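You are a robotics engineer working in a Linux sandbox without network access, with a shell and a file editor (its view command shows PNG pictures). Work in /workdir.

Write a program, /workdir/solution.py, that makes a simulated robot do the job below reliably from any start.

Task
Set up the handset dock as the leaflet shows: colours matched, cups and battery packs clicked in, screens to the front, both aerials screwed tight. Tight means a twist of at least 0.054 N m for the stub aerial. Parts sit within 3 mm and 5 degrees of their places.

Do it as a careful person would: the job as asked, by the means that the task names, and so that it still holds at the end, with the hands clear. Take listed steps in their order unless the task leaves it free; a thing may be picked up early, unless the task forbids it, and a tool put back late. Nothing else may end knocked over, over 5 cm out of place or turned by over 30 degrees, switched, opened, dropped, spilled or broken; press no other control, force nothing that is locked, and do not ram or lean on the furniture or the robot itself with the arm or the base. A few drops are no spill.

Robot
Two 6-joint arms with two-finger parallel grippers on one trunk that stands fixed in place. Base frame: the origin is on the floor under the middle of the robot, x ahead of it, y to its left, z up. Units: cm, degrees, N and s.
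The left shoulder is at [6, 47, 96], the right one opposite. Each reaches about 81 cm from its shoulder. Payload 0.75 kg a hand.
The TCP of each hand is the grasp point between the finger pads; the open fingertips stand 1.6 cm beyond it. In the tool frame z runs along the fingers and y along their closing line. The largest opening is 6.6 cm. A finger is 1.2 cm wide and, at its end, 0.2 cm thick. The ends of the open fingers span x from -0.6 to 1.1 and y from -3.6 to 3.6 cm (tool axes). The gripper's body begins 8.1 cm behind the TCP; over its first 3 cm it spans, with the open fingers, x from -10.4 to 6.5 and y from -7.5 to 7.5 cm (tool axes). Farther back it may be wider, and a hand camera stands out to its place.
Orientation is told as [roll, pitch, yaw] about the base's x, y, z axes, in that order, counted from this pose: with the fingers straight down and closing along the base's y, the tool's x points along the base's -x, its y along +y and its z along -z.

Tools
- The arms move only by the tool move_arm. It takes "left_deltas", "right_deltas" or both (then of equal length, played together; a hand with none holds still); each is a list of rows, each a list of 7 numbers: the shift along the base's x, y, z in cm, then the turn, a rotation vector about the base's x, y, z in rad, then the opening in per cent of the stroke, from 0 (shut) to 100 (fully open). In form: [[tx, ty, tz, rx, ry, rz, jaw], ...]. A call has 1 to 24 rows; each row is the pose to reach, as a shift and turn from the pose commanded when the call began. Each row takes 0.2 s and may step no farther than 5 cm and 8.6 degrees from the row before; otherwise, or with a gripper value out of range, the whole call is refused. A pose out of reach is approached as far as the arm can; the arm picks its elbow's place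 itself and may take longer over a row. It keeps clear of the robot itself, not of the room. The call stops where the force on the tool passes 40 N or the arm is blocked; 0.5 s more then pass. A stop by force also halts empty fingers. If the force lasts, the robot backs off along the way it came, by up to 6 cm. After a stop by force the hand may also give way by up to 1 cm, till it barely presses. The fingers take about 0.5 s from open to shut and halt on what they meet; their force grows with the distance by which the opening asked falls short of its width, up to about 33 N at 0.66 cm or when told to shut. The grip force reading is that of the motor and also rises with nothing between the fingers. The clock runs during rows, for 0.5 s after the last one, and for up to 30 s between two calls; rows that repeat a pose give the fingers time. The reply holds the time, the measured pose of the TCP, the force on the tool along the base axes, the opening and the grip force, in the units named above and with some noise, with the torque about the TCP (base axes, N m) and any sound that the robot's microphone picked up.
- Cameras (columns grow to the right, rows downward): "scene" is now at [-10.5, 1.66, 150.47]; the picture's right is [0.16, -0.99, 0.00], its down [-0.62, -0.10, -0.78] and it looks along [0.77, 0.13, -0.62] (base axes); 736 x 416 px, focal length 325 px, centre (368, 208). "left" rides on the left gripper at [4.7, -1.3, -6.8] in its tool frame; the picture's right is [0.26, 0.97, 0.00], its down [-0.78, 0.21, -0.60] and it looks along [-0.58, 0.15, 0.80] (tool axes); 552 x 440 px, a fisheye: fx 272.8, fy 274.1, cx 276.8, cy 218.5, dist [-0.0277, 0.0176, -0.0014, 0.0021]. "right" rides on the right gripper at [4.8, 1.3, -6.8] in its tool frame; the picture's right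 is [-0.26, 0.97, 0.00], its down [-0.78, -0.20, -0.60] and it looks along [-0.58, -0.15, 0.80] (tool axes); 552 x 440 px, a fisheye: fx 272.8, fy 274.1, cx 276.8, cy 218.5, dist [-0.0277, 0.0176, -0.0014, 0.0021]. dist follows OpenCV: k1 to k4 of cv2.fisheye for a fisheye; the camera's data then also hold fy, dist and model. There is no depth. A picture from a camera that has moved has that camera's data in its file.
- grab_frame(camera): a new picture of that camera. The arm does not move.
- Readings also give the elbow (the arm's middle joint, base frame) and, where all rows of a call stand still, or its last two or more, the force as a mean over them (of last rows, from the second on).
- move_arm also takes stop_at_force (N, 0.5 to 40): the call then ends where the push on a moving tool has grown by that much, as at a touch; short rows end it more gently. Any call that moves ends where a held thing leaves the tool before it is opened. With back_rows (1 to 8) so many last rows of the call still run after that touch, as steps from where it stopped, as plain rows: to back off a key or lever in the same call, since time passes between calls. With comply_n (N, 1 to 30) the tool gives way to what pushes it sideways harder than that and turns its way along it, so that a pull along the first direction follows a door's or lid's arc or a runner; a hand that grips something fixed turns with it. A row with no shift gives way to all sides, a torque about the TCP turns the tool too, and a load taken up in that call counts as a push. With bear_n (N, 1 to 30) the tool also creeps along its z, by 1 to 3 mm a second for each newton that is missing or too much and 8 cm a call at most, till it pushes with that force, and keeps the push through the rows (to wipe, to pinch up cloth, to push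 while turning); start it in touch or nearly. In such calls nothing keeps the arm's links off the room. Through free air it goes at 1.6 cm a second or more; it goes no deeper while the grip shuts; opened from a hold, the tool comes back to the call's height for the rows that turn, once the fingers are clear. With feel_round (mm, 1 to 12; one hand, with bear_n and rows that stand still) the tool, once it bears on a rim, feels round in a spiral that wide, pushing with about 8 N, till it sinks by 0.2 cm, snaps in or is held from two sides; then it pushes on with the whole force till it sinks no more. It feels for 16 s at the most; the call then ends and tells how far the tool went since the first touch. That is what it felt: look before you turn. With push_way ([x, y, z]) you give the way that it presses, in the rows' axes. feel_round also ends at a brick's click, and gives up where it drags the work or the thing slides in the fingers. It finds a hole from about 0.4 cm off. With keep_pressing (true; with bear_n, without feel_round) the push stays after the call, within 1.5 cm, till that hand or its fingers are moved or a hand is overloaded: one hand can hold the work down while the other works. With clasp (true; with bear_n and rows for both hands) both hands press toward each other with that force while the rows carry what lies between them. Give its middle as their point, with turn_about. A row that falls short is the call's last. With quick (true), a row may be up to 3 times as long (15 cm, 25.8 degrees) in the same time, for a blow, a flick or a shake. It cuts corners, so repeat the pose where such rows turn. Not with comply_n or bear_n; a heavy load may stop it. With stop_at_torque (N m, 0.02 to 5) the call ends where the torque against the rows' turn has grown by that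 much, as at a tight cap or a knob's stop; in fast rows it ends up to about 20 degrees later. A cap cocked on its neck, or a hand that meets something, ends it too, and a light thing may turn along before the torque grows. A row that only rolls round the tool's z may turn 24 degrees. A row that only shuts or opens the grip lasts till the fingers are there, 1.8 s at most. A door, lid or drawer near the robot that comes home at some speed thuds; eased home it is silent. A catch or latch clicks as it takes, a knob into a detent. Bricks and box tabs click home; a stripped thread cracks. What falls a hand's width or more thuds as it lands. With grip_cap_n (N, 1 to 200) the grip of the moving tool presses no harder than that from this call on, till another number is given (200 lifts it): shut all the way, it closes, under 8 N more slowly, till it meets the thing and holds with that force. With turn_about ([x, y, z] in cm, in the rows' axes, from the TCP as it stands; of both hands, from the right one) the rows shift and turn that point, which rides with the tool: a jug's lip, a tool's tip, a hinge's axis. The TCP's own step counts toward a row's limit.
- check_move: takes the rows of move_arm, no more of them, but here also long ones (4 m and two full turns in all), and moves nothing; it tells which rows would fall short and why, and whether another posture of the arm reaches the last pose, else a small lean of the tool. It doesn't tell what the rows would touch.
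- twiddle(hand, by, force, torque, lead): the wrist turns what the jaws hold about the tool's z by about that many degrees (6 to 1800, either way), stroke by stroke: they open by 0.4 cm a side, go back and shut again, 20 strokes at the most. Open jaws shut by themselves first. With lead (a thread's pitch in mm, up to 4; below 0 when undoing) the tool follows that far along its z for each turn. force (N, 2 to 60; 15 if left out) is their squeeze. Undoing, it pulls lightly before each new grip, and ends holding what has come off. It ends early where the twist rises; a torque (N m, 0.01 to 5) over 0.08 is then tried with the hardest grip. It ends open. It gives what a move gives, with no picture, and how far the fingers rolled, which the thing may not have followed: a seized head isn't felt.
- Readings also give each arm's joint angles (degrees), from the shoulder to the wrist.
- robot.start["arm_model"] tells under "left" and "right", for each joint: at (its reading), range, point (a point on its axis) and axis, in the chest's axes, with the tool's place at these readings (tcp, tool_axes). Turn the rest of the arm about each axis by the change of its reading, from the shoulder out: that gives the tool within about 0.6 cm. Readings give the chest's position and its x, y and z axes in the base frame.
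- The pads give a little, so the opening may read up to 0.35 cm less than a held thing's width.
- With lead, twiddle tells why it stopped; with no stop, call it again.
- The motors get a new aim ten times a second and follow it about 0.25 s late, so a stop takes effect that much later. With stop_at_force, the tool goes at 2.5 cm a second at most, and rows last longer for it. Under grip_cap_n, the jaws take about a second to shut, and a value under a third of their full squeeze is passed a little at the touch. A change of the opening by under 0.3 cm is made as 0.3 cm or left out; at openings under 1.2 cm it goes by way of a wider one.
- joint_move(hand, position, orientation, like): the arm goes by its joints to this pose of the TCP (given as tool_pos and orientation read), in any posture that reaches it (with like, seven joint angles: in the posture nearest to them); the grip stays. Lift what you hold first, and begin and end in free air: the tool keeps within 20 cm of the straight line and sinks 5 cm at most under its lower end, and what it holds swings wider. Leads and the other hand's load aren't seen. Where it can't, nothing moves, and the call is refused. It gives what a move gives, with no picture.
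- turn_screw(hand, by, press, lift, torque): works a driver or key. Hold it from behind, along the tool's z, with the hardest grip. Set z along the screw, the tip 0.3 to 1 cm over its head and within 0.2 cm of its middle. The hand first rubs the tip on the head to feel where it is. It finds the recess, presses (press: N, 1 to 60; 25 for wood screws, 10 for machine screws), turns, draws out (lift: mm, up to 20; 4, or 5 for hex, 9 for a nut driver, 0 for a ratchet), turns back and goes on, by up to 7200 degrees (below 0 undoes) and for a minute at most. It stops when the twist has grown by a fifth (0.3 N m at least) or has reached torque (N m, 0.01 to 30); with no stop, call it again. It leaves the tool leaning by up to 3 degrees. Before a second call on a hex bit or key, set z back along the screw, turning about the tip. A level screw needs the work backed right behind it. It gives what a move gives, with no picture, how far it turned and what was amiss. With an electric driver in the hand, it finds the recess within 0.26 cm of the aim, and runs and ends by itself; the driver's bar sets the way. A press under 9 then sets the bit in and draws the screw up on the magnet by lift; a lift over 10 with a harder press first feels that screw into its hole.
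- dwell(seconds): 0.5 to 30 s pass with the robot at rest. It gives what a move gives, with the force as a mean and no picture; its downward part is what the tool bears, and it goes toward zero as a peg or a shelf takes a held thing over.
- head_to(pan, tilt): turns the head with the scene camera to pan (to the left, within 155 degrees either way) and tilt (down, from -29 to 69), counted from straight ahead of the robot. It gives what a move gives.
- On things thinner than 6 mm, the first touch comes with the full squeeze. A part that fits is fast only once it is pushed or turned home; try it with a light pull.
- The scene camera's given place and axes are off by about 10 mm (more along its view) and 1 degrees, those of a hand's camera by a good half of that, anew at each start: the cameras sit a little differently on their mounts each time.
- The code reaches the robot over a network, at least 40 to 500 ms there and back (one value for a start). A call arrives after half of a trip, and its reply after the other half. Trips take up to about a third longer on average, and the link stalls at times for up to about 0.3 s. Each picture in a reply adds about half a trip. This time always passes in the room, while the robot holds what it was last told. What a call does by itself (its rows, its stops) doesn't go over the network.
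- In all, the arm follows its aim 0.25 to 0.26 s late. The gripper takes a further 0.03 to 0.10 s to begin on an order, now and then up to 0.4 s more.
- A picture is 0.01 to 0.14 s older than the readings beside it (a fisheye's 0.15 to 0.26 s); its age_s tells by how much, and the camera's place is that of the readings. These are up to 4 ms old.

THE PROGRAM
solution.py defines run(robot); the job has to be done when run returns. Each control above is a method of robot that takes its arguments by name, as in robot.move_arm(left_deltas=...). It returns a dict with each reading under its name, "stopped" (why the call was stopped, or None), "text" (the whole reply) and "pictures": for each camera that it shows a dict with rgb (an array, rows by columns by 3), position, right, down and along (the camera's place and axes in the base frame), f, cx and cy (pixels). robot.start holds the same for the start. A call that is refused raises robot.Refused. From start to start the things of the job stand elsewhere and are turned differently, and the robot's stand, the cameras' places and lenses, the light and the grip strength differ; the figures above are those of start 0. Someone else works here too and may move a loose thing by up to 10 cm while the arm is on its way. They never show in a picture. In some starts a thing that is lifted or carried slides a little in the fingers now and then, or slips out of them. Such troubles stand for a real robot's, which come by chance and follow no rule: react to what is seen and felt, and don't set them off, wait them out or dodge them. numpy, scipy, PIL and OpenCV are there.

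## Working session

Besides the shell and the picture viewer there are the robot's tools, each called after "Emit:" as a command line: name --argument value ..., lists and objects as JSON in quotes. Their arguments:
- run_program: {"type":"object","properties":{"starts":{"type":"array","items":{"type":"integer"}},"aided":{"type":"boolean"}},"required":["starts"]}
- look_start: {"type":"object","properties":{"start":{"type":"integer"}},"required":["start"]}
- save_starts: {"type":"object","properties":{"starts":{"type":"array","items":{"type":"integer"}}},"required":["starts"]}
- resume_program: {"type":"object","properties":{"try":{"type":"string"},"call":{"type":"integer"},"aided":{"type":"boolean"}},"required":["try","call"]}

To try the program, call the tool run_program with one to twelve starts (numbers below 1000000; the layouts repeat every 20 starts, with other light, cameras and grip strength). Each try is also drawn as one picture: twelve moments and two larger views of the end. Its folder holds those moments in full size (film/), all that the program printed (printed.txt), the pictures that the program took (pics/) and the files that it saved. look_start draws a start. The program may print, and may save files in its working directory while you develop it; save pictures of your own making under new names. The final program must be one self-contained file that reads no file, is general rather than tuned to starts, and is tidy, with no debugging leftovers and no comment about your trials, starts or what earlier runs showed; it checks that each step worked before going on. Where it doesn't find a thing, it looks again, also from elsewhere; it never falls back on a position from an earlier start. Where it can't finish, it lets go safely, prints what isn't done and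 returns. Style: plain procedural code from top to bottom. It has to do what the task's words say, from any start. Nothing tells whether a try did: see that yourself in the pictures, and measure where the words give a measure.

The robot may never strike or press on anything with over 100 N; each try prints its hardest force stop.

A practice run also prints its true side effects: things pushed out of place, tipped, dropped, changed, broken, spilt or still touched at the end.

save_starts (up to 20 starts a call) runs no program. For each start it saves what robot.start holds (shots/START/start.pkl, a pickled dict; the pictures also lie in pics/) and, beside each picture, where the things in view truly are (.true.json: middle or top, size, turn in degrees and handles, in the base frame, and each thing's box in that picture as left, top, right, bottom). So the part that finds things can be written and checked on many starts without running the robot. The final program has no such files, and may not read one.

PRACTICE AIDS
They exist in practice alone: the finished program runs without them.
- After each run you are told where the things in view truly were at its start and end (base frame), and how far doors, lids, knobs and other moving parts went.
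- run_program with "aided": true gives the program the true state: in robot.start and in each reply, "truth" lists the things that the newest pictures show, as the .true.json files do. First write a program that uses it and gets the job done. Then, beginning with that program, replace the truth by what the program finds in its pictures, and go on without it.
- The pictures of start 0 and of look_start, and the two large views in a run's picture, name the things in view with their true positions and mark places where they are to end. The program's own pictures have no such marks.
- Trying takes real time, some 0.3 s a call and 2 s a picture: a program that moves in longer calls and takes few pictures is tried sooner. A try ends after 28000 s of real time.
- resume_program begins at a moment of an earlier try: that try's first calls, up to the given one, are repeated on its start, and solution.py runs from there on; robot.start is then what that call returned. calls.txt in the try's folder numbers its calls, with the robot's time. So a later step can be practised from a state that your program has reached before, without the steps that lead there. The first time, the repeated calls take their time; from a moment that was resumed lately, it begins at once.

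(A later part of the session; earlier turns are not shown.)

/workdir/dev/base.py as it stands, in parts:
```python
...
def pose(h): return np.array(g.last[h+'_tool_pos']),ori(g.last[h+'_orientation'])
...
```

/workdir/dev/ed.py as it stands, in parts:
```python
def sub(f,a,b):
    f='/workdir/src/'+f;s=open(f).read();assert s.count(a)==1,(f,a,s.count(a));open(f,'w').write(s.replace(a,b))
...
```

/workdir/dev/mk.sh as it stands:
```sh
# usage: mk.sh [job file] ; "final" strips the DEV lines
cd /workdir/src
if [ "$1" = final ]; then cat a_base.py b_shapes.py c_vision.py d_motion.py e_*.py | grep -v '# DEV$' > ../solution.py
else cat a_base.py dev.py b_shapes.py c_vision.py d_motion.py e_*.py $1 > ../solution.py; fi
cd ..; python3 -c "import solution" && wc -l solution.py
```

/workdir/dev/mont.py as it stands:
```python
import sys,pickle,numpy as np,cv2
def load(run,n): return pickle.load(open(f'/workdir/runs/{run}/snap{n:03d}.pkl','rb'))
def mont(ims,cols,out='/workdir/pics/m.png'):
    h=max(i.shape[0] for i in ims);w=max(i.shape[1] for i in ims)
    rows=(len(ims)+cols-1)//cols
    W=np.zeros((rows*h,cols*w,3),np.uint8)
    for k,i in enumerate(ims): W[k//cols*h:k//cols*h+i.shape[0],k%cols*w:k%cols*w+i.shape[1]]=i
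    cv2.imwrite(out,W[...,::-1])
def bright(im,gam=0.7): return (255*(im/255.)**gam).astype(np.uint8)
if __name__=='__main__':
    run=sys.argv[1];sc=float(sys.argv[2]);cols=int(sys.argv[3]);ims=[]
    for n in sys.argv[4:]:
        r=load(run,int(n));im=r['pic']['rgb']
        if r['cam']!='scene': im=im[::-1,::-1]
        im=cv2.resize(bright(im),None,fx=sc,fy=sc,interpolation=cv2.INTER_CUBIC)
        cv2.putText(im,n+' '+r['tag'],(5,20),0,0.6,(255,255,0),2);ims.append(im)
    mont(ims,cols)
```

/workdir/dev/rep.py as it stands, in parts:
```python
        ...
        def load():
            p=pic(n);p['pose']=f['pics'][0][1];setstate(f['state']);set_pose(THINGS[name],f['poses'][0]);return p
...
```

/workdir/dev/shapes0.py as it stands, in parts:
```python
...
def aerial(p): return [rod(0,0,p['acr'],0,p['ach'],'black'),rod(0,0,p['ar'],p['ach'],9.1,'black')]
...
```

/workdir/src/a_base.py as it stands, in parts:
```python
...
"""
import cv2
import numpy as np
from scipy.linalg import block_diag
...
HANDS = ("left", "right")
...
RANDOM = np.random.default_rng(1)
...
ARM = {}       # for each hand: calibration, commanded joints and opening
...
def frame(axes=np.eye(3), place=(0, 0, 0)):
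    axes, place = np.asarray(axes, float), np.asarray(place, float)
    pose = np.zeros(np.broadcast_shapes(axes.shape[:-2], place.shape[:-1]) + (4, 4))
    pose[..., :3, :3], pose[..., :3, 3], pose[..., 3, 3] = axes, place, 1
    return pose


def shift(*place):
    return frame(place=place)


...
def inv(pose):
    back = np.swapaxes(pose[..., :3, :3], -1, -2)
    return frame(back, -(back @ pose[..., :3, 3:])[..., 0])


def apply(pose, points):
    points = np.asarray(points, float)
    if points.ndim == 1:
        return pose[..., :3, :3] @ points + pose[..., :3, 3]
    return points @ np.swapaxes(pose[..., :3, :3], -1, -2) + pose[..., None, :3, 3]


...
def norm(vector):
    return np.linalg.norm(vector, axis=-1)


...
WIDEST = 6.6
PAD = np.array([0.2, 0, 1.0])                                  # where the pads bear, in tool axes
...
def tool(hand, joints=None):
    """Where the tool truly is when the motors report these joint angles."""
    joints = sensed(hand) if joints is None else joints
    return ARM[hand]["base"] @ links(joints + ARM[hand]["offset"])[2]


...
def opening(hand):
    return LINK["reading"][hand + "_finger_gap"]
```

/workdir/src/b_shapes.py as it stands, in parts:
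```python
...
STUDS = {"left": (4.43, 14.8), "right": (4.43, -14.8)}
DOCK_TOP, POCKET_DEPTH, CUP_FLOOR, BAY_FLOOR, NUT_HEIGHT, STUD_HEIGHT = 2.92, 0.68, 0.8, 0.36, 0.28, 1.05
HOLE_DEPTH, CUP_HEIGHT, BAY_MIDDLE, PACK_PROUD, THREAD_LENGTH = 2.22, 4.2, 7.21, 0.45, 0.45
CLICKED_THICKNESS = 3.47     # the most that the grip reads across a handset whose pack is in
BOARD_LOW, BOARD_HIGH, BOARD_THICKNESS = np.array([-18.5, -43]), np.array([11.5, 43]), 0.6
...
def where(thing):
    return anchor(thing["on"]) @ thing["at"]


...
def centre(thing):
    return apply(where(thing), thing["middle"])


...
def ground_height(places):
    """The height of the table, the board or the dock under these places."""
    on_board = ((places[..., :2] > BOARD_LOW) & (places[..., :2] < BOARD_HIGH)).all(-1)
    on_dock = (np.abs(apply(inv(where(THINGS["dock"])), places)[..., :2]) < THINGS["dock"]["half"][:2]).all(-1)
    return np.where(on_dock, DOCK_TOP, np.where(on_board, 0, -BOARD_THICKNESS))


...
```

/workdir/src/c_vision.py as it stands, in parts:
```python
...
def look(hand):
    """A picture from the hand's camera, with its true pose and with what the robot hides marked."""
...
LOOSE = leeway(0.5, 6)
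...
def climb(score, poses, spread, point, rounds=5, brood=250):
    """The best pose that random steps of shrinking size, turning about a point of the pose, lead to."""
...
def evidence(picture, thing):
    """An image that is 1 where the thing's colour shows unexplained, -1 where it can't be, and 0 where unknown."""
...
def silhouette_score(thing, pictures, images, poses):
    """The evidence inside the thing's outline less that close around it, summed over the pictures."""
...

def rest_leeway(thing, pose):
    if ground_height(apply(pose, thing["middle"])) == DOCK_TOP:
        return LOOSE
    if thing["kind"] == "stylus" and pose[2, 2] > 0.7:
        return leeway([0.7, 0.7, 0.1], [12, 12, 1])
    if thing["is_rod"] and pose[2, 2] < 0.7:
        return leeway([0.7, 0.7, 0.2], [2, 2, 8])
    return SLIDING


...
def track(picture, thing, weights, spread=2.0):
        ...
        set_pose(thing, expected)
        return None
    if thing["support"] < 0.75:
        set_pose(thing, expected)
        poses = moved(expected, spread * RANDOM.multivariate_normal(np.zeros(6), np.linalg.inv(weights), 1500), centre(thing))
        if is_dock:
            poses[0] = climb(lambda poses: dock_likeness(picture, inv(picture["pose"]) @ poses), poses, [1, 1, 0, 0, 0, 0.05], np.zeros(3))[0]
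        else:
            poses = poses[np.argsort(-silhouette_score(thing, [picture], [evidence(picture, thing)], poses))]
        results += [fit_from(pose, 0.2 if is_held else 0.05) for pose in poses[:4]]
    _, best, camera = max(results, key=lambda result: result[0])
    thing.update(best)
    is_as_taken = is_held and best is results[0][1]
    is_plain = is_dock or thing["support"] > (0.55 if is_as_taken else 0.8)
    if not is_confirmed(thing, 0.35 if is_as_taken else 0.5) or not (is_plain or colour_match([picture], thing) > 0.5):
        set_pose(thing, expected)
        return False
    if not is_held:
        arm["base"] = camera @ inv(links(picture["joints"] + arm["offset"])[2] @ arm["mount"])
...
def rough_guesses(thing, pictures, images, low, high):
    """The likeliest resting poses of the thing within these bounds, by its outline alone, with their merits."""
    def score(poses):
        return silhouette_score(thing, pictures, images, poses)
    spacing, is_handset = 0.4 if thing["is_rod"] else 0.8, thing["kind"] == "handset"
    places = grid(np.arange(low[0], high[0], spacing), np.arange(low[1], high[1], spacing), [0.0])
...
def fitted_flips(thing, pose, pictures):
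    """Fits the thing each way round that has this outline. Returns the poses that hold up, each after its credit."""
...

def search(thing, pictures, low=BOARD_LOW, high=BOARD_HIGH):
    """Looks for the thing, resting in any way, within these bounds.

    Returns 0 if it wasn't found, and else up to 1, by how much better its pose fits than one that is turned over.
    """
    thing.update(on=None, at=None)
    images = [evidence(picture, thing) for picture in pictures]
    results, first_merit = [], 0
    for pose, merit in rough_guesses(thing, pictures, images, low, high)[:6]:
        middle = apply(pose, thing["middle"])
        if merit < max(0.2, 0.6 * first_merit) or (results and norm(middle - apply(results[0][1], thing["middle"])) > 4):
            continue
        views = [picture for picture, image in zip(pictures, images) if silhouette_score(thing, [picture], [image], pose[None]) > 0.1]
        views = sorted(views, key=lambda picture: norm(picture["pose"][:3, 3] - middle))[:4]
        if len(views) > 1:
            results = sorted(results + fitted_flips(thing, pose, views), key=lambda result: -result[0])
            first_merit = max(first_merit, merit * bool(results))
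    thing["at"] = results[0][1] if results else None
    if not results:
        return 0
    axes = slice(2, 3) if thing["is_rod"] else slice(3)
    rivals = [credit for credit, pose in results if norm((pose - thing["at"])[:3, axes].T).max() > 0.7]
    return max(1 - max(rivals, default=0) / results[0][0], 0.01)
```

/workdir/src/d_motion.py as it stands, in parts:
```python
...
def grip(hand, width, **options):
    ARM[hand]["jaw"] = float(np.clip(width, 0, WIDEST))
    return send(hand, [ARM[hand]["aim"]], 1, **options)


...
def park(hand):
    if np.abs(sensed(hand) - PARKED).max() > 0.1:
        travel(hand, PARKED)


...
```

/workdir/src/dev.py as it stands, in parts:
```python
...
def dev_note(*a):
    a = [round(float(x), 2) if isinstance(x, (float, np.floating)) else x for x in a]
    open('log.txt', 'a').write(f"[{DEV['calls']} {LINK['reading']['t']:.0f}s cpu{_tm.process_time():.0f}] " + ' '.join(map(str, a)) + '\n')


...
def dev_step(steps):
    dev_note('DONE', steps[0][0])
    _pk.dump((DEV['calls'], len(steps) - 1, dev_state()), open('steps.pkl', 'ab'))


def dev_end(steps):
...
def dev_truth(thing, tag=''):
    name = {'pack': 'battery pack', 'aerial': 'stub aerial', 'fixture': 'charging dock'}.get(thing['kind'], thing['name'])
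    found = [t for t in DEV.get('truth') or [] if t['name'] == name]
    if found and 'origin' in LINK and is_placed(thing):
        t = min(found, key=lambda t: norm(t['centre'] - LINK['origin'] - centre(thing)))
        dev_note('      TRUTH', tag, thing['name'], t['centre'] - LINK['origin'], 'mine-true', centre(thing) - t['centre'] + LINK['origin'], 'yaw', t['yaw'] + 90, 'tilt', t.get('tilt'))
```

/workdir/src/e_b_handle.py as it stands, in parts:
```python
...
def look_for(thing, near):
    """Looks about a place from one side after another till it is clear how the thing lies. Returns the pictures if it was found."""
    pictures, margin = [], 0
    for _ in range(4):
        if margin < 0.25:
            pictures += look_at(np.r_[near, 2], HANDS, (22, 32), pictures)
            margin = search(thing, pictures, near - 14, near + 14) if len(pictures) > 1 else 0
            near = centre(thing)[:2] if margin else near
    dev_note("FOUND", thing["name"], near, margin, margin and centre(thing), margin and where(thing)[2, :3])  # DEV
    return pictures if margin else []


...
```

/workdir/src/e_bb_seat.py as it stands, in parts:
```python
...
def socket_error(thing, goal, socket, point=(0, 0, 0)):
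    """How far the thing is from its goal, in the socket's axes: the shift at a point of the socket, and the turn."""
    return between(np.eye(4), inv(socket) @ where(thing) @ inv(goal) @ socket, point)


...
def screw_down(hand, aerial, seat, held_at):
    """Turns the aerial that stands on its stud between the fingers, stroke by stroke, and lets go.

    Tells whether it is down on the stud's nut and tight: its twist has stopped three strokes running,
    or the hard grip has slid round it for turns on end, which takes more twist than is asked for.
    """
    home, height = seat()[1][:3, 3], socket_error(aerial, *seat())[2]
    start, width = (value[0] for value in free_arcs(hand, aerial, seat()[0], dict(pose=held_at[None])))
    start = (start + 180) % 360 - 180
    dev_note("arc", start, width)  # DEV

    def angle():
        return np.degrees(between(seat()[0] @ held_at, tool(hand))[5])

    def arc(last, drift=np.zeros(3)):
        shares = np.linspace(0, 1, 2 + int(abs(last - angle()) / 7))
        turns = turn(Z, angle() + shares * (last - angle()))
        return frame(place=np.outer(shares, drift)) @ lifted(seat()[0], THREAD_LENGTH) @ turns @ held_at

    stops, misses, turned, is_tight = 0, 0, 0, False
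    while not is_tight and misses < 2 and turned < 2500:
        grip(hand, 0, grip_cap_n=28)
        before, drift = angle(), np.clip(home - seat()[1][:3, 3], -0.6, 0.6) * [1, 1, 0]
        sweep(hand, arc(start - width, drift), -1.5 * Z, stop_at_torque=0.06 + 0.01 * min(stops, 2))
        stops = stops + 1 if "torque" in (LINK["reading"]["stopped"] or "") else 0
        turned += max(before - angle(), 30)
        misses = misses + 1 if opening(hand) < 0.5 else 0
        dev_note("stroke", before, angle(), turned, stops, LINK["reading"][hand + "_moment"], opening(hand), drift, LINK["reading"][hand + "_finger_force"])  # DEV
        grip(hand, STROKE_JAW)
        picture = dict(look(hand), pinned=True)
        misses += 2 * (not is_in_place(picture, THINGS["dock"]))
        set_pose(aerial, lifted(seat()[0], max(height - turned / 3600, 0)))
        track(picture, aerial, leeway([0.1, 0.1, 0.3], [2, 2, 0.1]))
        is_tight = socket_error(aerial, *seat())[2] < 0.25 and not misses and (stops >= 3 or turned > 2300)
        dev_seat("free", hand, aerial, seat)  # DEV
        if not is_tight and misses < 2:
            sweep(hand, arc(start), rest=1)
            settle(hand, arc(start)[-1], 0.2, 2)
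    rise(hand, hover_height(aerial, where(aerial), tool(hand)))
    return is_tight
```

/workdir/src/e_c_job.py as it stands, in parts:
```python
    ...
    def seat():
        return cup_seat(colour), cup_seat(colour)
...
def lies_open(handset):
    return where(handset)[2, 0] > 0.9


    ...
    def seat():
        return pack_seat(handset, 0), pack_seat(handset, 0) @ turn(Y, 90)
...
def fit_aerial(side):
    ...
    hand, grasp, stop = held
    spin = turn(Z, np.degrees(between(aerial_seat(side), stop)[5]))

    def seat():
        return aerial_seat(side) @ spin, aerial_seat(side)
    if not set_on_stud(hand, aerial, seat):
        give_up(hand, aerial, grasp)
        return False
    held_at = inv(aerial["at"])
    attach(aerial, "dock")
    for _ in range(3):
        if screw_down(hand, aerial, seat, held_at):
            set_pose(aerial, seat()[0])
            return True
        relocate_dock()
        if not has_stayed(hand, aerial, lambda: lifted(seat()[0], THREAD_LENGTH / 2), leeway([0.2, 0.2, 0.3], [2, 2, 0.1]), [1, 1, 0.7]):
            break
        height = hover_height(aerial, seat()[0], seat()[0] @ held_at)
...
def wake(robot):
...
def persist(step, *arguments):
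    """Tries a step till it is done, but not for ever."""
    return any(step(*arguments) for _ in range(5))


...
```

```bash
cd /workdir; cat dev/aer.py | head -40; python3 dev/aer.py 027 | cut -c1-250; cat runs/027_start61/printed.txt | tail -5
```

```text
import sys,re,glob
for d in sorted(glob.glob(f'/workdir/runs/{sys.argv[1]}_start*')):
    print('==',d.split('/')[-1]); rows=[];last=None
    def flush():
        global rows
        if rows:
            eff=[r for r in rows[:-5] if r[1] is not None and r[0]]
            print('   eff %.2f'%(sum(r[1] for r in eff)/max(1,sum(r[0] for r in eff))),'n',len(rows),'false stops',sum(r[2] not in '0X' for r in rows[:-7]),' '.join(f'({r[0]}>{r[1]} s{r[2]} h{r[3]})' for r in rows[-7:]))
        rows=[]
    for l in open(d+'/log.txt'):
        if 'plan aerial' in l and 'to [ ' in l and re.search(r'to \[ *[2-6]\.',l): flush();print('  ',re.sub(r'.*(plan aerial \d \w+).*dir.*(\[.*\]) (\[.*\])',r'\1 \2 \3',l.strip()))
        elif '] arc' in l: flush();print('   ',l.split('] ')[1].strip(),end='')
        elif 'stroke EXTRA' in l: rows.append([0,None,'X',''])
        elif 'stroke' in l:
            w=l.split('stroke')[1].split(); rows.append([round(float(w[0])-float(w[1])),None,w[3],''])
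        elif 'TRUTH' in l and 'aerial' in l:
            y=float(re.search(r'yaw (\S+)',l).group(1))
            if rows and rows[-1][1] is None: rows[-1][1]=round((last-y+60)%360-60)
            last=y
        elif ' free ' in l and rows: rows[-1][3]=l.split('free [')[1].split(']')[0].split()[2]
        elif 'crack' in l: print('CRACK',l)
    flush()
== 027_start61
   plan aerial 2 left [ 0.23 -0.67 -0.71] [-34.  39.  83. -54.  33.  80.]
    arc 5 50   eff 0.71 n 49 false stops 5 (50>0 s0 h0.1) (50>0 s0 h0.08) (20>-2 s1 h0.1) (50>2 s0 h0.06) (19>-4 s1 h0.07) (51>3 s0 h0.07) (50>0 s0 h0.06)
   plan aerial 1 right [-0.25  0.06 -0.97] [  24.   47.   56.   11.   88. -142.]
    arc 25 120   eff 0.99 n 15 false stops 0 (120>119 s0 h0.12) (120>118 s0 h0.08) (119>119 s0 h0.04) (120>120 s0 h0.03) (28>28 s1 h0.04) (16>7 s2 h0.05) (25>-1 s3 h0.06)
== 027_start62
   plan aerial 2 left [-0.11 -0.24 -0.97] [-33.  36.  77. -15.  67.  91.]
    arc 20 100   eff 0.99 n 17 false stops 0 (100>100 s0 h0.18) (100>99 s0 h0.15) (100>98 s0 h0.14) (100>101 s0 h0.1) (76>70 s1 h0.12) (17>0 s2 h0.09) (62>0 s3 h0.12)
   plan aerial 1 right [-0.26  0.02 -0.97] [  35.   48.   55.   13.   88. -142.]
    arc 20 120   eff 0.99 n 16 false stops 0 (120>117 s0 h-0.01) (120>118 s0 h-0.02) (120>121 s0 h-0.07) (119>118 s0 h-0.11) (16>9 s1 h-0.05) (11>9 s2 h-0.09) (11>0 s3 h-0.07)
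== 027_start64
   plan aerial 2 left [-0.11 -0.24 -0.97] [-30.  36.  76. -20.  69.  91.]
    arc 20 100   eff 0.99 n 17 false stops 0 (100>101 s0 h0.17) (99>98 s0 h0.15) (99>100 s0 h0.12) (100>99 s0 h0.09) (64>63 s1 h0.11) (17>6 s2 h0.07) (18>0 s3 h0.09)
   plan aerial 1 right [-0.26  0.02 -0.97] [  37.   48.   55.    8.   87. -140.]
    arc 20 120   eff 0.99 n 15 false stops 0 (120>118 s0 h-0.) (120>119 s0 h-0.03) (120>120 s0 h-0.06) (120>119 s0 h-0.07) (26>25 s1 h-0.02) (7>4 s2 h-0.04) (7>1 s3 h-0.04)
== 027_start65
   plan aerial 2 left [-0.1  -0.24 -0.97] [-24.  41.  68. -17.  74.  94.]
    arc 20 95   eff 1.00 n 18 false stops 0 (95>95 s0 h0.11) (94>94 s0 h0.08) (95>93 s0 h0.06) (95>94 s0 h0.01) (30>30 s1 h0.03) (16>13 s2 h0.06) (17>0 s3 h0.04)
   plan aerial 1 right [-0.1   0.49 -0.87] [ 32.  51.  53.  27.  72. -82.]
    arc 15 80   eff 1.02 n 21 false stops 0 (80>80 s0 h0.09) (79>80 s0 h0.05) (80>80 s0 h0.04) (79>78 s0 h0.01) (2>-6 s1 h0.14) (16>6 s2 h0.09) (15>-1 s3 h0.06)
== 027_start70
   plan aerial 2 left [-0.11 -0.24 -0.97] [-26.  38.  73. -13.  67.  90.]
    arc 20 100   eff 0.99 n 17 false stops 0 (100>98 s0 h0.13) (100>100 s0 h0.12) (100>99 s0 h0.09) (100>98 s0 h0.05) (67>68 s1 h0.11) (23>2 s2 h0.07) (27>1 s3 h0.08)
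   plan aerial 1 right [-0.14  0.48 -0.87] [ 29.  50.  55.  35.  70. -87.]
    arc 15 80   eff 1.00 n 21 false stops 0 (80>82 s0 h0.08) (80>80 s0 h0.06) (80>80 s0 h0.04) (80>80 s0 h0.01) (15>8 s1 h0.03) (15>0 s2 h0.04) (15>0 s3 h0.05)
== 027_start71
   plan aerial 2 left [ 0.46 -0.73 -0.5 ] [-24.  46.  79. -91.  30. 107.]
    arc 10 40   eff 0.68 n 58 false stops 0 (40>0 s0 h0.11) (40>0 s0 h0.12) (40>0 s0 h0.12) (40>0 s0 h0.12) (40>0 s0 h0.11) (40>0 s0 h0.12) (40>0 s0 h0.11)
   plan aerial 1 right [ 0.08  0.49 -0.87] [ 21.  52.  51.  25.  63. -69.]
    arc 10 50   eff 0.71 n 51 false stops 7 (50>0 s0 h0.04) (16>0 s1 h0.03) (50>0 s0 h0.03) (17>0 s1 h0.04) (17>0 s2 h0.03) (49>1 s0 h0.04) (19>0 s1 h0.03)
== 027_start73
   plan aerial 2 left [ 0.07 -0.5  -0.87] [-30.  38.  78. -35.  46.  68.]
    arc 10 65   eff 0.84 n 37 false stops 5 (66>2 s0 h0.11) (3>-3 s1 h0.07) (30>3 s2 h0.06) (66>0 s0 h0.13) (3>-2 s1 h0.08) (4>-1 s2 h0.08) (30>3 s3 h0.05)
   plan aerial 1 right [-0.24  0.08 -0.97] [  31.   52.   47.    6.   90. -132.]
    arc 25 120   eff 0.98 n 15 false stops 0 (120>119 s0 h0.12) (120>116 s0 h0.05) (120>120 s0 h0.04) (120>120 s0 h-0.) (37>34 s1 h0.07) (14>11 s2 h0.03) (6>-3 s3 h-0.01)
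== 027_start74
   plan aerial 1 left [ 0.57 -0.78 -0.26] [ -26.   48.   88. -130.   37.  149.]
    arc 5 40   eff 0.68 n 58 false stops 0 (40>1 s0 h0.12) (40>-1 s0 h0.14) (40>0 s0 h0.13) (40>1 s0 h0.14) (40>0 s0 h0.11) (40>0 s0 h0.05) (40>0 s0 h0.05)
   plan aerial 2 right [ 0.08  0.49 -0.87] [ 20.  53.  48.  26.  66. -72.]
    arc 10 50   eff 0.70 n 47 false stops 0 (50>-1 s0 h0.03) (9>1 s1 h0.02) (50>0 s0 h0.01) (51>0 s0 h0.03) (50>0 s0 h0.02) (50>0 s0 h0.02) (50>0 s0 h0.03)
== 027_start75
   plan aerial 2 left [-0.1  -0.24 -0.97] [-24.  40.  69. -15.  73.  95.]
    arc 20 95   eff 0.99 n 18 false stops 0 (94>94 s0 h0.13) (95>94 s0 h0.14) (95>95 s0 h0.08) (94>94 s0 h0.07) (39>38 s1 h0.06) (13>14 s2 h0.08) (14>3 s3 h0.06)
   plan aerial 1 right [-0.15  0.47 -0.87] [ 30.  49.  56.  32.  69. -86.]
    arc 20 90   eff 1.00 n 19 false stops 0 (90>89 s0 h0.09) (90>90 s0 h0.06) (89>90 s0 h0.03) (90>90 s0 h0.02) (19>18 s1 h0.04) (24>4 s2 h0.03) (25>0 s3 h0.05)
== 027_start76
   plan aerial 2 left [-0.11 -0.24 -0.97] [-26.  40.  69. -11.  72.  93.]
    arc 20 95   eff 0.91 n 24 false stops 2 (95>0 s0 h0.05) (19>-1 s1 h0.09) (30>1 s2 h0.05) (94>0 s0 h0.05) (42>-2 s1 h0.09) (18>1 s2 h0.06) (35>1 s3 h0.06)
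   plan aerial 1 right [-0.14  0.48 -0.87] [ 33.  49.  57.  27.  66. -83.]
    arc 15 80   eff 0.98 n 25 false stops 0 (36>27 s1 h0.03) (15>-1 s2 h0.04) (79>0 s0 h0.01) (80>0 s0 h0.01) (14>0 s1 h0.06) (16>0 s2 h0.02) (16>0 s3 h0.03)
== 027_start77
== 027_start79
   plan aerial 2 left [-0.11 -0.23 -0.97] [-32.  37.  76. -15.  69.  89.]
    arc 20 100   eff 0.99 n 17 false stops 0 (100>100 s0 h0.17) (100>98 s0 h0.15) (100>100 s0 h0.11) (100>98 s0 h0.09) (77>66 s1 h0.11) (18>7 s2 h0.08) (19>0 s3 h0.07)
   plan aerial 1 right [-0.25  0.04 -0.97] [  37.   48.   55.    7.   87. -138.]
    arc 25 120   eff 0.99 n 15 false stops 0 (120>118 s0 h0.08) (119>118 s0 h0.04) (119>120 s0 h0.02) (120>119 s0 h-0.01) (34>29 s1 h-0.03) (23>8 s2 h-0.01) (5>0 s3 h-0.01)
The dock is set up.
```

```bash
cd /workdir; cat > dev/aer2.py <<'E'
import sys,re,glob
for d in sorted(sum([glob.glob(f'/workdir/runs/{a}_start*') for a in sys.argv[1:]],[])):
    rows=[];last=None
    def flush():
        global rows
        if rows:
            rows=[r for r in rows if r[1] is not None]
            tot=sum(r[1] for r in rows); c=0;k=0
            for k,r in enumerate(rows):
                c+=r[1]
                if c>=tot-12: break
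            print(d.split('/')[-1],'true total',tot,'counted at end of thread',rows[k][3] if rows else None,'stops before',''.join(r[2] for r in rows[:k]).replace('0','.'),'after',''.join(r[2] for r in rows[k:]), 'dock',dock)
        rows=[]
    dock=None
    for l in open(d+'/log.txt'):
        if '] arc' in l: flush()
        elif 'stroke EXTRA' in l: pass
        elif 'stroke' in l:
            w=l.split('stroke')[1].split(); rows.append([round(float(w[0])-float(w[1])),None,w[3],w[2]])
        elif 'TRUTH' in l and 'aerial' in l:
            y=float(re.search(r'yaw (\S+)',l).group(1))
            if rows and rows[-1][1] is None: rows[-1][1]=round((last-y+60)%360-60)
            last=y
        elif 'TRUTH' in l and 'dock' in l: dock=re.sub(r' +',' ',re.sub(r'mine-true.*yaw','yaw',l.split('dock')[1].strip()))
    flush()
E
python3 dev/aer2.py 025 027
```

```text
025_start40 true total 1433 counted at end of thread 1536.82 stops before .....1.1..........1............... after 010123 dock [-0.7 0.7 2. ] yaw 3.0 tilt 0
025_start40 true total 1438 counted at end of thread 1436.25 stops before ................................... after 0120123 dock [-0.7 0.5 2. ] yaw 3.0 tilt 0
025_start43 true total 1428 counted at end of thread 1443.5 stops before ............... after 1 dock [0. 0. 2.] yaw 0.0 tilt 0
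025_start43 true total 12 counted at end of thread 74.52 stops before  after 0123 dock [0. 0. 2.] yaw 0.0 tilt 0
025_start43 true total 1441 counted at end of thread 1438.57 stops before ............ after 123 dock [0. 0. 2.] yaw 0.0 tilt 0
025_start46 true total 1439 counted at end of thread 1448.07 stops before ...................... after 120123 dock [-0.2 0.2 2. ] yaw 1.0 tilt 0
025_start46 true total 1439 counted at end of thread 1446.23 stops before ................ after 123 dock [-0.1 0.2 2. ] yaw 1.0 tilt 0
025_start47 true total 1438 counted at end of thread 1489.45 stops before ............................. after 000000000000000100 dock [-0.2 0.4 2. ] yaw 1.0 tilt 0
025_start47 true total 1439 counted at end of thread 1405.0 stops before .................................. after 0123 dock [ 0. -0.2 2. ] yaw 2.0 tilt 0
025_start48 true total 1437 counted at end of thread 1454.77 stops before ................. after 123 dock [-0.3 0. 2. ] yaw 1.0 tilt 0
025_start48 true total 1439 counted at end of thread 1442.97 stops before .................. after 123 dock [-0.4 -0.1 2. ] yaw 1.0 tilt 0
025_start49 true total 1439 counted at end of thread 1476.37 stops before .......................... after 0000000000000000 dock [0. 0.6 2. ] yaw 0.0 tilt 0
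025_start49 true total 1439 counted at end of thread 1439.54 stops before .................................... after 123 dock [0. 0.3 2. ] yaw 0.0 tilt 0
025_start52 true total 1436 counted at end of thread 1487.56 stops before ...................... after 1010101200123 dock [-1. 0.2 2. ] yaw 4.0 tilt 0
025_start52 true total 1431 counted at end of thread 1443.57 stops before ............ after 1 dock [-0.9 0.2 2. ] yaw 4.0 tilt 0
025_start52 true total 11 counted at end of thread 30 stops before  after 120123 dock [-0.9 0.2 2. ] yaw 4.0 tilt 0
027_start61 true total 1430 counted at end of thread 1467.5 stops before ............................ after 012001010000100010100 dock [-2.3 0.3 2. ] yaw 10.0 tilt 0
027_start61 true total 1438 counted at end of thread 1440.09 stops before ............ after 123 dock [-2.3 0.3 2. ] yaw 10.0 tilt 0
027_start62 true total 1439 counted at end of thread 1450.54 stops before .............. after 123 dock [-0.3 0. 2. ] yaw 0.0 tilt 0
027_start62 true total 1540 counted at end of thread 1562.87 stops before ............. after 123 dock [-0.2 0. 2. ] yaw 0.0 tilt 0
027_start64 true total 1439 counted at end of thread 1439.14 stops before .............. after 123 dock [-0.1 0. 2. ] yaw 0.0 tilt 0
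027_start64 true total 1437 counted at end of thread 1448.84 stops before ............ after 123 dock [0. 0. 2.] yaw 0.0 tilt 0
027_start65 true total 1437 counted at end of thread 1461.3 stops before ...............1 after 23 dock [-0.3 0.1 2. ] yaw 1.0 tilt 0
027_start65 true total 1440 counted at end of thread 1421.22 stops before ................. after 0123 dock [-0.3 -0.2 2. ] yaw 1.0 tilt 0
027_start70 true total 1438 counted at end of thread 1444.55 stops before .............. after 123 dock [-0.5 0.1 2. ] yaw 2.0 tilt 0
027_start70 true total 1437 counted at end of thread 1424.52 stops before ................. after 0123 dock [-0.3 -0.1 2. ] yaw 3.0 tilt 0
027_start71 true total 1439 counted at end of thread 1465.17 stops before .................................... after 0000000000000000000000 dock [-0.1 0.9 2. ] yaw 1.0 tilt 0
027_start71 true total 1440 counted at end of thread 1442.1 stops before ............................ after 01010101000100120101201 dock [-0.2 0.1 2. ] yaw 1.0 tilt 0
027_start73 true total 1437 counted at end of thread 1491.57 stops before ...................... after 010120120120123 dock [-1.1 0.5 2. ] yaw 5.0 tilt 0
027_start73 true total 1436 counted at end of thread 1450.63 stops before ............ after 123 dock [-1.1 0.5 2. ] yaw 5.0 tilt 0
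027_start74 true total 1440 counted at end of thread 1474.88 stops before .................................... after 0000000000000000000000 dock [0. 0.6 2. ] yaw 1.0 tilt 0
027_start74 true total 1439 counted at end of thread 1442.99 stops before ............................ after 0000000000000100000 dock [0.3 0.1 2. ] yaw 2.0 tilt 0
027_start75 true total 1440 counted at end of thread 1467.47 stops before ...............1 after 23 dock [0.1 0.1 2. ] yaw -1.0 tilt 0
027_start75 true total 1438 counted at end of thread 1442.22 stops before ................ after 123 dock [0.2 0. 2. ] yaw 0.0 tilt 0
027_start76 true total 1439 counted at end of thread 1451.21 stops before ............... after 120120123 dock [-0.4 0.1 2. ] yaw 2.0 tilt 0
027_start76 true total 1438 counted at end of thread 1452.18 stops before .................. after 1200123 dock [-0.3 0. 2. ] yaw 2.0 tilt 0
027_start79 true total 1441 counted at end of thread 1452.84 stops before .............. after 123 dock [0. 0. 2.] yaw 0.0 tilt 0
027_start79 true total 1440 counted at end of thread 1443.18 stops before ............ after 123 dock [0. 0. 2.] yaw 0.0 tilt 0
```

```bash
cd /workdir; cat dev/ed.py; cat dev/off.py; cat dev/rep.py; head -3 runs/027_start77/calls.txt | cut -c1-200; python3 - <<'E'
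import pickle
f=open('/workdir/runs/027_start77/states.pkl','rb'); n,s=pickle.load(f); print(n, s['ARM']['left']['given_mount'][:3,3], s['ARM']['right']['given_mount'][:3,3])
E
df -h /workdir | tail -1; du -sh runs
```

```text
def sub(f,a,b):
    f='/workdir/src/'+f;s=open(f).read();assert s.count(a)==1,(f,a,s.count(a));open(f,'w').write(s.replace(a,b))
def redef(f,name,text):
    "replace a whole top-level function"
    import re
    f='/workdir/src/'+f;s=open(f).read();m=re.search(r'^def '+name+r'\(.*?(?=\n\n\n|\n\Z)',s,re.S|re.M);assert m,name
    open(f,'w').write(s[:m.start()]+text.strip('\n')+s[m.end():])
"""offline access to a run: from off import *; use(run); pic(n)"""
import sys,os,json,pickle,glob,types
sys.path.insert(0,'/workdir');os.makedirs("/tmp/off%d"%os.getpid(),exist_ok=True);os.chdir("/tmp/off%d"%os.getpid())
import solution as S
from solution import *
from mont import mont
R={}
def stream(p):
    f=open(p,'rb');out=[]
    while True:
        try: out.append(pickle.load(f))
        except EOFError: return out
def use(run):
    d=glob.glob(f'/workdir/runs/{run}*' if '_' in run else f'/workdir/runs/*_start{run}');d=sorted(d)[-1]
    R.clear();R.update(d=d,states=dict(stream(d+'/states.pkl')))
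    files=sorted((int(os.path.basename(f).split('_')[0]),f) for f in glob.glob(d+'/pics/*.png'));files=[f for f in files if f[0]>0]
    ids=sorted(R['states']);R['files']=dict(zip(ids[::-1],files[::-1]));R['ids']=ids
    THINGS.clear();add_kit();open('log.txt','w')
    for f in('states.pkl','fits.pkl'): open(f,'w')
def setstate(s):
    ARM.update({h:dict(a) for h,a in s['ARM'].items()});LINK.update(s['link']);LINK['reading']=s['reading']
    for n,t in s['things'].items(): THINGS[n].update(t)
def state(n): setstate(R['states'][n])
def pic(n):
    state(n);f=R['files'][n][1];p=json.load(open(f[:-4]+'.json'));cam=f[:-4].split('_')[-1]
    p=p.get('camera',p) if isinstance(p.get('camera'),dict) else p
    p={k:(np.array(v) if isinstance(v,list) else v) for k,v in p.items()};p['rgb']=cv2.imread(f)[...,::-1]
    LINK['robot']=types.SimpleNamespace(grab_frame=lambda camera:{'pictures':{camera:p}})
    DEV['calls']=n-1
    return grab(cam) if cam=='scene' else look(cam)
def show(p,things=None,cam=None,sc=2,mask=True,crop=None):
    im=(255*(p['rgb']/255.)**0.7).astype(np.uint8)
    if mask:
        e=cv2.morphologyEx(p['hidden'],cv2.MORPH_GRADIENT,np.ones((2,2)))>0;im[e]=(0,255,255)
    im=cv2.resize(im,None,fx=sc,fy=sc,interpolation=cv2.INTER_CUBIC);sc_=present_scene();allp=[]
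    for t in things if things is not None else [t for t in placed() if t['kind']!='ground']:
        E=visible_edges(p,p['pose'] if cam is None else cam,sc_,t)
        if not len(E['points']): continue
        o,r,w=edge_response(p,E,3);met=(r*(np.abs(o)<.8)).max(1)>.4;allp.append(E['places'])
        for q,m,ww in zip(E['places'],met,w):
            x,y=np.round((q+.5)*sc-.5).astype(int);im[y:y+1+(sc>2),x:x+1+(sc>2)]=(255,255,255) if m else (255,0,0) if ww>.5 else (255,0,255)
    if crop and allp:
        c=((np.vstack(allp).min(0)+np.vstack(allp).max(0))/2*sc).astype(int);x0=int(np.clip(c[0]-crop//2,0,im.shape[1]-crop));y0=int(np.clip(c[1]-crop//2,0,im.shape[0]-crop));im=im[y0:y0+crop,x0:x0+crop]
    im=im[::-1,::-1].copy() if 'dist' in p else im
    cv2.putText(im,str(p['id']),(5,20),0,0.6,(255,255,0),2);return im
def fitrec(k):
    if 'fits' not in R: R['fits']={f['n']:f for f in stream(R['d']+'/fits.pkl')}
    f=R['fits'][k];ps=[]
    for (i,_),pose in f['pics']: p=pic(i);p['pose']=pose;ps.append(p)
    setstate(f['state']);n=len(f['names']);cams=[moved(p['pose'],s,p['pose'][:3,3]) for p,s in zip(ps,f['steps'][n:])]
    return f,ps,cams
def showfit(k,sc=2,crop=None,every=False):
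    f,ps,cams=fitrec(k);return [show(p,None if every else [THINGS[n] for n in f['names']],c,sc,crop=crop) for p,c in zip(ps,cams)]
if __name__=='__main__':
    use(sys.argv[1]);sc,cols,crop=float(sys.argv[2]),int(sys.argv[3]),int(sys.argv[4]);ims=[]
    for a in sys.argv[5:]: ims+=showfit(int(a[1:]),sc,crop) if a[0]=='f' else [show(pic(int(a)),sc=sc,crop=crop)]
    mont(ims,cols)
"""replay the tracks of a batch with the present code: python3 rep.py RUN kinds [every]"""
import re,collections
from off import *
def cases(run,kinds,every=1):
    use(run);L=open(R['d']+'/log.txt').read().split('\n');seen=collections.OrderedDict()
    for a,b in zip(L,L[1:]):
        m=re.match(r'\[(\d+) .* fit (\d+) \[(\d+)\] \| (.*?) (\d\.\d\d) (\d+) ',a)
        if m and 'TRUTH' in b and any(k in m[4] for k in kinds):
            c=np.array(re.search(r'\[([^\]]*?)\] mine-true',b)[1].split(),float)
            seen.setdefault((int(m[3]),m[4]),(int(m[2]),c,b.split('tilt')[-1]))
    out=list(seen.items())[::every]
    R['fits']={f['n']:f for f in stream(R['d']+'/fits.pkl') if f['n'] in {v[0] for _,v in out}}
    for (n,name),(k,c,tilt) in out:
        f=R['fits'][k];hand=f['pics'][0][0][1];B=f['state']['ARM'][hand]['base'][:3,:3]
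        if abs(B@B.T-np.eye(3)).max()>1e-5: continue
        def load():
            p=pic(n);p['pose']=f['pics'][0][1];setstate(f['state']);set_pose(THINGS[name],f['poses'][0]);return p
        yield n,name,k,c,hand,f['prior'][0],load,tilt
if __name__=='__main__':
    G=collections.defaultdict(list)
    for run in sorted(glob.glob(f'/workdir/runs/{sys.argv[1]}*')):
        run=os.path.basename(run)
        for n,name,k,c,hand,w,load,tilt in cases(run,sys.argv[2].split(','),int(sys.argv[3]) if len(sys.argv)>3 else 1):
            p=load();t=THINGS[name];held=rides_on(t,hand);e0=norm(centre(t)-c);r=track(p,t,w,3.5 if held else 2);e=norm(centre(t)-c)
            key=t['kind']+(' held' if held else ' on' if t['on'] else '');G[key].append((t['support'],e,r is True))
            if r is False or e>0.35: print(run[4:],n,f'f{k}',name,'held' if held else t['on'],r,f"{t['support']:.2f}/{t['shown']:.0f} e0 {e0:.2f} e {e:.2f}",tilt)
    for k in sorted(G):
        a=np.array(G[k]);print(k,len(a),'ok',int(a[:,2].sum()),'sup',np.percentile(a[:,0],[0,2,10,50]).round(2),'err',np.percentile(a[:,1],[50,90,98,100]).round(2))
1 2.1 s joint_move
2 3.4 s joint_move
3 4.7 s head_to
4 [ 4.63848606 -1.25464202 -6.83883912] [ 4.64835591  1.29461768 -6.79806975]
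/dev/vda        252G  2.0G   80G   3% /
451M	runs
```

```bash
cd /workdir/dev; python3 - <<'E'
from ed import *
sub('c_vision.py','''def rest_leeway(thing, pose):
    if ground_height(apply(pose, thing["middle"])) == DOCK_TOP:
        return LOOSE
''','''def rest_leeway(thing, pose):
    is_leaning = 0.1 < abs(pose[2, 2]) < 0.7 if thing["is_rod"] else np.abs(pose[2, :3]).max() < 0.997
    if is_leaning or ground_height(apply(pose, thing["middle"])) == DOCK_TOP:
        return LOOSE
''')
sub('c_vision.py','''        else:
            poses = poses[np.argsort(-silhouette_score(thing, [picture], [evidence(picture, thing)], poses))]
''','''        else:
            score = partial(silhouette_score, thing, [picture], [evidence(picture, thing)])
            poses = poses[np.argsort(-score(poses))]
            if is_held:
                slid = frame(place=np.outer(RANDOM.uniform(0, 4.5, len(poses)), tool(picture["hand"])[:3, 2])) @ poses
                poses[2:4] = slid[np.argsort(-score(slid))[:2]]
''')
sub('a_base.py','''import cv2
''','''from functools import partial

import cv2
''')
sub('c_vision.py','''    def score(poses):
        return silhouette_score(thing, pictures, images, poses)
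    spacing,''','''    score = partial(silhouette_score, thing, pictures, images)
    spacing,''')
sub('c_vision.py','''def search(thing, pictures, low=BOARD_LOW, high=BOARD_HIGH):
    """Looks for the thing, resting in any way, within these bounds.
''','''def search(thing, pictures, low=BOARD_LOW, high=BOARD_HIGH, may_lean=False):
    """Looks for the thing, resting in any way or perhaps leaning on another, within these bounds.
''')
sub('c_vision.py','''            results = sorted(results + fitted_flips(thing, pose, views), key=lambda result: -result[0])
''','''            results += fitted_flips(thing, pose, views)
            for _ in range(2 * may_lean):
                spread = [1, 1, 1.5, 0.35, 0.35, 0.25]
                leaning, _ = climb(partial(silhouette_score, thing, pictures, images), pose[None], spread, thing["middle"], 10, 400)
                results += [(0.8 * credit, fitted) for credit, fitted in fitted_flips(thing, leaning, views)]
            results.sort(key=lambda result: -result[0])
''')
sub('e_b_handle.py','''search(thing, pictures, near - 14, near + 14) if''','''search(thing, pictures, near - 14, near + 14, len(pictures) > 2) if''')
sub('e_c_job.py','return where(handset)[2, 0] > 0.9','return where(handset)[2, 0] > 0.99')
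# thread
sub('b_shapes.py','''CLICKED_THICKNESS = 3.47 ''','''THREAD_TURNS = 4
CLICKED_THICKNESS = 3.47 ''')
sub('e_bb_seat.py','''    Tells whether it is down on the stud's nut and tight: its twist has stopped three strokes running,
    or the hard grip has slid round it for turns on end, which takes more twist than is asked for.
''','''    Tells whether it is down on the stud's nut and tight: at the thread's end its twist has stopped three strokes
    running, or the hard grip has slid a whole turn round it, which takes more twist than is asked for.
''')
sub('e_bb_seat.py','''    stops, misses, turned, is_tight = 0, 0, 0, False
    while not is_tight and misses < 2 and turned < 2500:
''','''    stops, misses, is_tight, most_turns = 0, 0, False, max(aerial["turns"], THREAD_TURNS) + 1.5
    while not is_tight and misses < 2 and aerial["turns"] < most_turns:
''')
sub('e_bb_seat.py','''        turned += max(before - angle(), 30)
        misses = misses + 1 if opening(hand) < 0.5 else 0
''','''        misses = misses + 1 if opening(hand) < 0.5 else 0
        aerial["turns"] += 0 if misses else max(before - angle(), 20) / 360
''')
sub('e_bb_seat.py','angle(), turned, stops,','angle(), 360 * aerial["turns"], stops,')
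sub('e_bb_seat.py','''max(height - turned / 3600, 0)))''','''THREAD_LENGTH * max(1 - aerial["turns"] / THREAD_TURNS, 0)))''')
sub('e_bb_seat.py','''        is_tight = socket_error(aerial, *seat())[2] < 0.25 and not misses and (stops >= 3 or turned > 2300)
''','''        is_down = socket_error(aerial, *seat())[2] < 0.25 and not misses
        is_tight = is_down and aerial["turns"] > THREAD_TURNS + (0.1 if stops >= 3 else 1.1)
''')
sub('e_bb_seat.py','''    home, height = seat()[1][:3, 3], socket_error(aerial, *seat())[2]
''','''    home = seat()[1][:3, 3]
''')
sub('e_c_job.py','''    held_at = inv(aerial["at"])
''','''    held_at, aerial["turns"] = inv(aerial["at"]), 0
''')
E
grep -n '"turns"\|turned' ../src/*.py | cut -c1-170
cat > ../src/x_stress.py <<'E'


# test job: parts slide in the fingers and are dropped on purpose
_pick, _carry, _survey = pick, carry, survey
XR = dict(on=False, dropped=set(), slid=set())


def survey():
    ok = _survey()
    m = ARM["left"]["given_mount"][:3, 3]
    XR["on"] = norm(m - [4.63848606, -1.25464202, -6.83883912]) > 1e-4
    XR["rng"] = np.random.default_rng(int(abs(m[0]) * 1e7))
    dev_note("STRESS", XR["on"])
    return ok


def pick(hand, thing, grasp):
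    if XR["on"]:
        line = apply(grasp["pose"], np.outer(np.arange(1.68, -8, -0.1), Z) + [PAD[0], 0, 0])
        depth = 0.1 * (np.abs(line - thing["middle"]) < thing["half"] + 0.05).all(1).sum()
        key = thing["name"], depth > 3
        if depth > 1.9 and key not in XR["slid"] and XR["rng"].random() < (0.9 if depth > 3 else 0.3):
            XR["slid"].add(key)
            d = min(depth - 0.8, 4.2) * XR["rng"].uniform(0.6, 1)
            dev_note("XSLIDE", thing["name"], d)
            ok = _pick(hand, thing, dict(grasp, pose=grasp["pose"] @ shift(0, 0, -d)))
            if ok:
                thing["at"] = shift(0, 0, -d) @ thing["at"]
            return ok
    return _pick(hand, thing, grasp)


def carry(hand, thing, pose):
    if XR["on"] and thing["name"] not in XR["dropped"] and (thing["kind"] == "pack" or ground_height(pose[:3, 3]) > 1):
        XR["dropped"].add(thing["name"])
        if XR["rng"].random() < 0.55:
            off = XR["rng"].uniform([-7, -3, 0], [1, 3, 0]) * (0.5 if thing["kind"] == "pack" else 1)
            if _carry(hand, thing, shift(*off) @ pose):
                dev_note("XDROP", thing["name"], centre(thing))
                grip(hand, WIDEST)
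                grip(hand, 0)
                look(hand)
                dev_truth(thing, "XFELL")
            return False
    return _carry(hand, thing, pose)


def run(robot):
    steps = []
    for kind, step in (("cup", fit_cup), ("handset", fit_handset), ("handset's pack", click_pack), ("stylus", fit_stylus)):
        steps += [(f"the {colour} {kind}", step, colour) for colour in ("green", "blue", "yellow")]
    steps += [(f"the {side} aerial", fit_aerial, side) for side in STUDS]
    wake(robot)
    lost = set()
    if persist(survey):
        while steps:
            name, step, what = steps[0]
            if "handset" in name and what in lost:
                pass
            elif any(step(what) for _ in range(2)):
                dev_step(steps)
            else:
                dev_note("XFAILED", name)
                lost.add(what)
            steps.pop(0)
    for hand in HANDS:
        park(hand)
    dev_end(steps)
E
cd ..; sh dev/mk.sh x_stress.py; python3 - <<'E'
import pickle,glob
for d in glob.glob('/workdir/runs/02[2-7]*/states.pkl'):
    n,s=pickle.load(open(d,'rb'))
    if 'start31' in d or 'start77' in d or 'start7' in d: print(d, s['ARM']['left']['given_mount'][:3,3])
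E
cat dev/dry3.py | head -30
```

```text
../src/a_base.py:60:    """The pose shifted by step[:3] and turned by the vector step[3:] about the pivot."""
../src/c_vision.py:434:    Returns 0 if it wasn't found, and else up to 1, by how much better its pose fits than one that is turned over.
../src/e_bb_seat.py:153:    stops, misses, is_tight, most_turns = 0, 0, False, max(aerial["turns"], THREAD_TURNS) + 1.5
../src/e_bb_seat.py:154:    while not is_tight and misses < 2 and aerial["turns"] < most_turns:
../src/e_bb_seat.py:160:        aerial["turns"] += 0 if misses else max(before - angle(), 20) / 360
../src/e_bb_seat.py:161:        dev_note("stroke", before, angle(), 360 * aerial["turns"], stops, LINK["reading"][hand + "_moment"], opening(hand), drift, LINK["reading"]
../src/e_bb_seat.py:165:        set_pose(aerial, lifted(seat()[0], THREAD_LENGTH * max(1 - aerial["turns"] / THREAD_TURNS, 0)))
../src/e_bb_seat.py:168:        is_tight = is_down and aerial["turns"] > THREAD_TURNS + (0.1 if stops >= 3 else 1.1)
../src/e_c_job.py:196:    held_at, aerial["turns"] = inv(aerial["at"]), 0
2298 solution.py
/workdir/runs/027_start77/states.pkl [ 4.63848606 -1.25464202 -6.83883912]
/workdir/runs/027_start73/states.pkl [ 4.67614656 -1.24092071 -6.84045825]
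/workdir/runs/027_start70/states.pkl [ 4.63731108 -1.24825134 -6.85268666]
/workdir/runs/027_start79/states.pkl [ 4.65637094 -1.27074839 -6.85173761]
/workdir/runs/027_start74/states.pkl [ 4.62848497 -1.23538784 -6.80893117]
/workdir/runs/027_start75/states.pkl [ 4.65063127 -1.23710086 -6.81835832]
/workdir/runs/027_start76/states.pkl [ 4.65893633 -1.26862884 -6.84436215]
/workdir/runs/024_start31/states.pkl [ 4.64832788 -1.27275314 -6.84145798]
/workdir/runs/022_start31/states.pkl [ 4.64832788 -1.27275314 -6.84145798]
/workdir/runs/027_start71/states.pkl [ 4.63409026 -1.22302849 -6.81627529]
import sys, time, numpy as np
sys.path.insert(0,'/workdir')
import solution as S
from solution import *
S.LINK.update(reading={'t':0}); add_kit()
for c in BAYS:
    attach(THINGS[c+' cup'],'dock',cup_seat(c)); attach(THINGS[c+' handset'],'dock',handset_seat(c)); attach(THINGS[c+' stylus'],'dock',stylus_seat(c))
for c,p in zip(BAYS,of_kind('pack')): attach(p,c+' handset',pack_seat(THINGS[c+' handset']))
a=THINGS['aerial 1']
for dx,dy in ((56.5,1),(56.5,-4),(46.5,1),(46.5,-4),(41.5,1),(41.5,-4)):
    for h in HANDS: ARM[h]=dict(base=shift(-dx,-dy,-75.6)@SHOULDER[h],offset=np.zeros(6),mount=MOUNT[h])
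    for side in STUDS:
        attach(a,None,aerial_seat(side)); g=grasps_of(a); res=[]
        for h in HANDS:
            ang=np.arange(0,360,5.)
            tools=aerial_seat(side)@turn(Z,ang)[:,None]@g['pose']
            cost=rate(h,a,tools.reshape(-1,4,4),np.full(tools.size//16,2.4),np.full(tools.size//16,4.5)).reshape(len(ang),-1)
            for k in range(cost.shape[1]):
                ok=np.r_[cost[:,k],cost[:,k]]<1.6
                run=best=0
                for i,o in enumerate(ok):
                    run=run+1 if o else 0
                    if run>best: best,end=run,i
                if best:
                    p=g['pose'][k]; eye=apply(p,MOUNT[h][:3,3])
                    res.append((5*(min(best,72)-1),h,round(np.degrees(np.arccos(-p[2,2]))),round(apply(p,PAD)[2],1),'view',round(np.degrees(np.arctan2(norm(eye[:2]),eye[2])))))
        res.sort(reverse=True)
        print(dx,dy,side,[r for r in res if r[5]<35][:3],'| any',res[:1])
```

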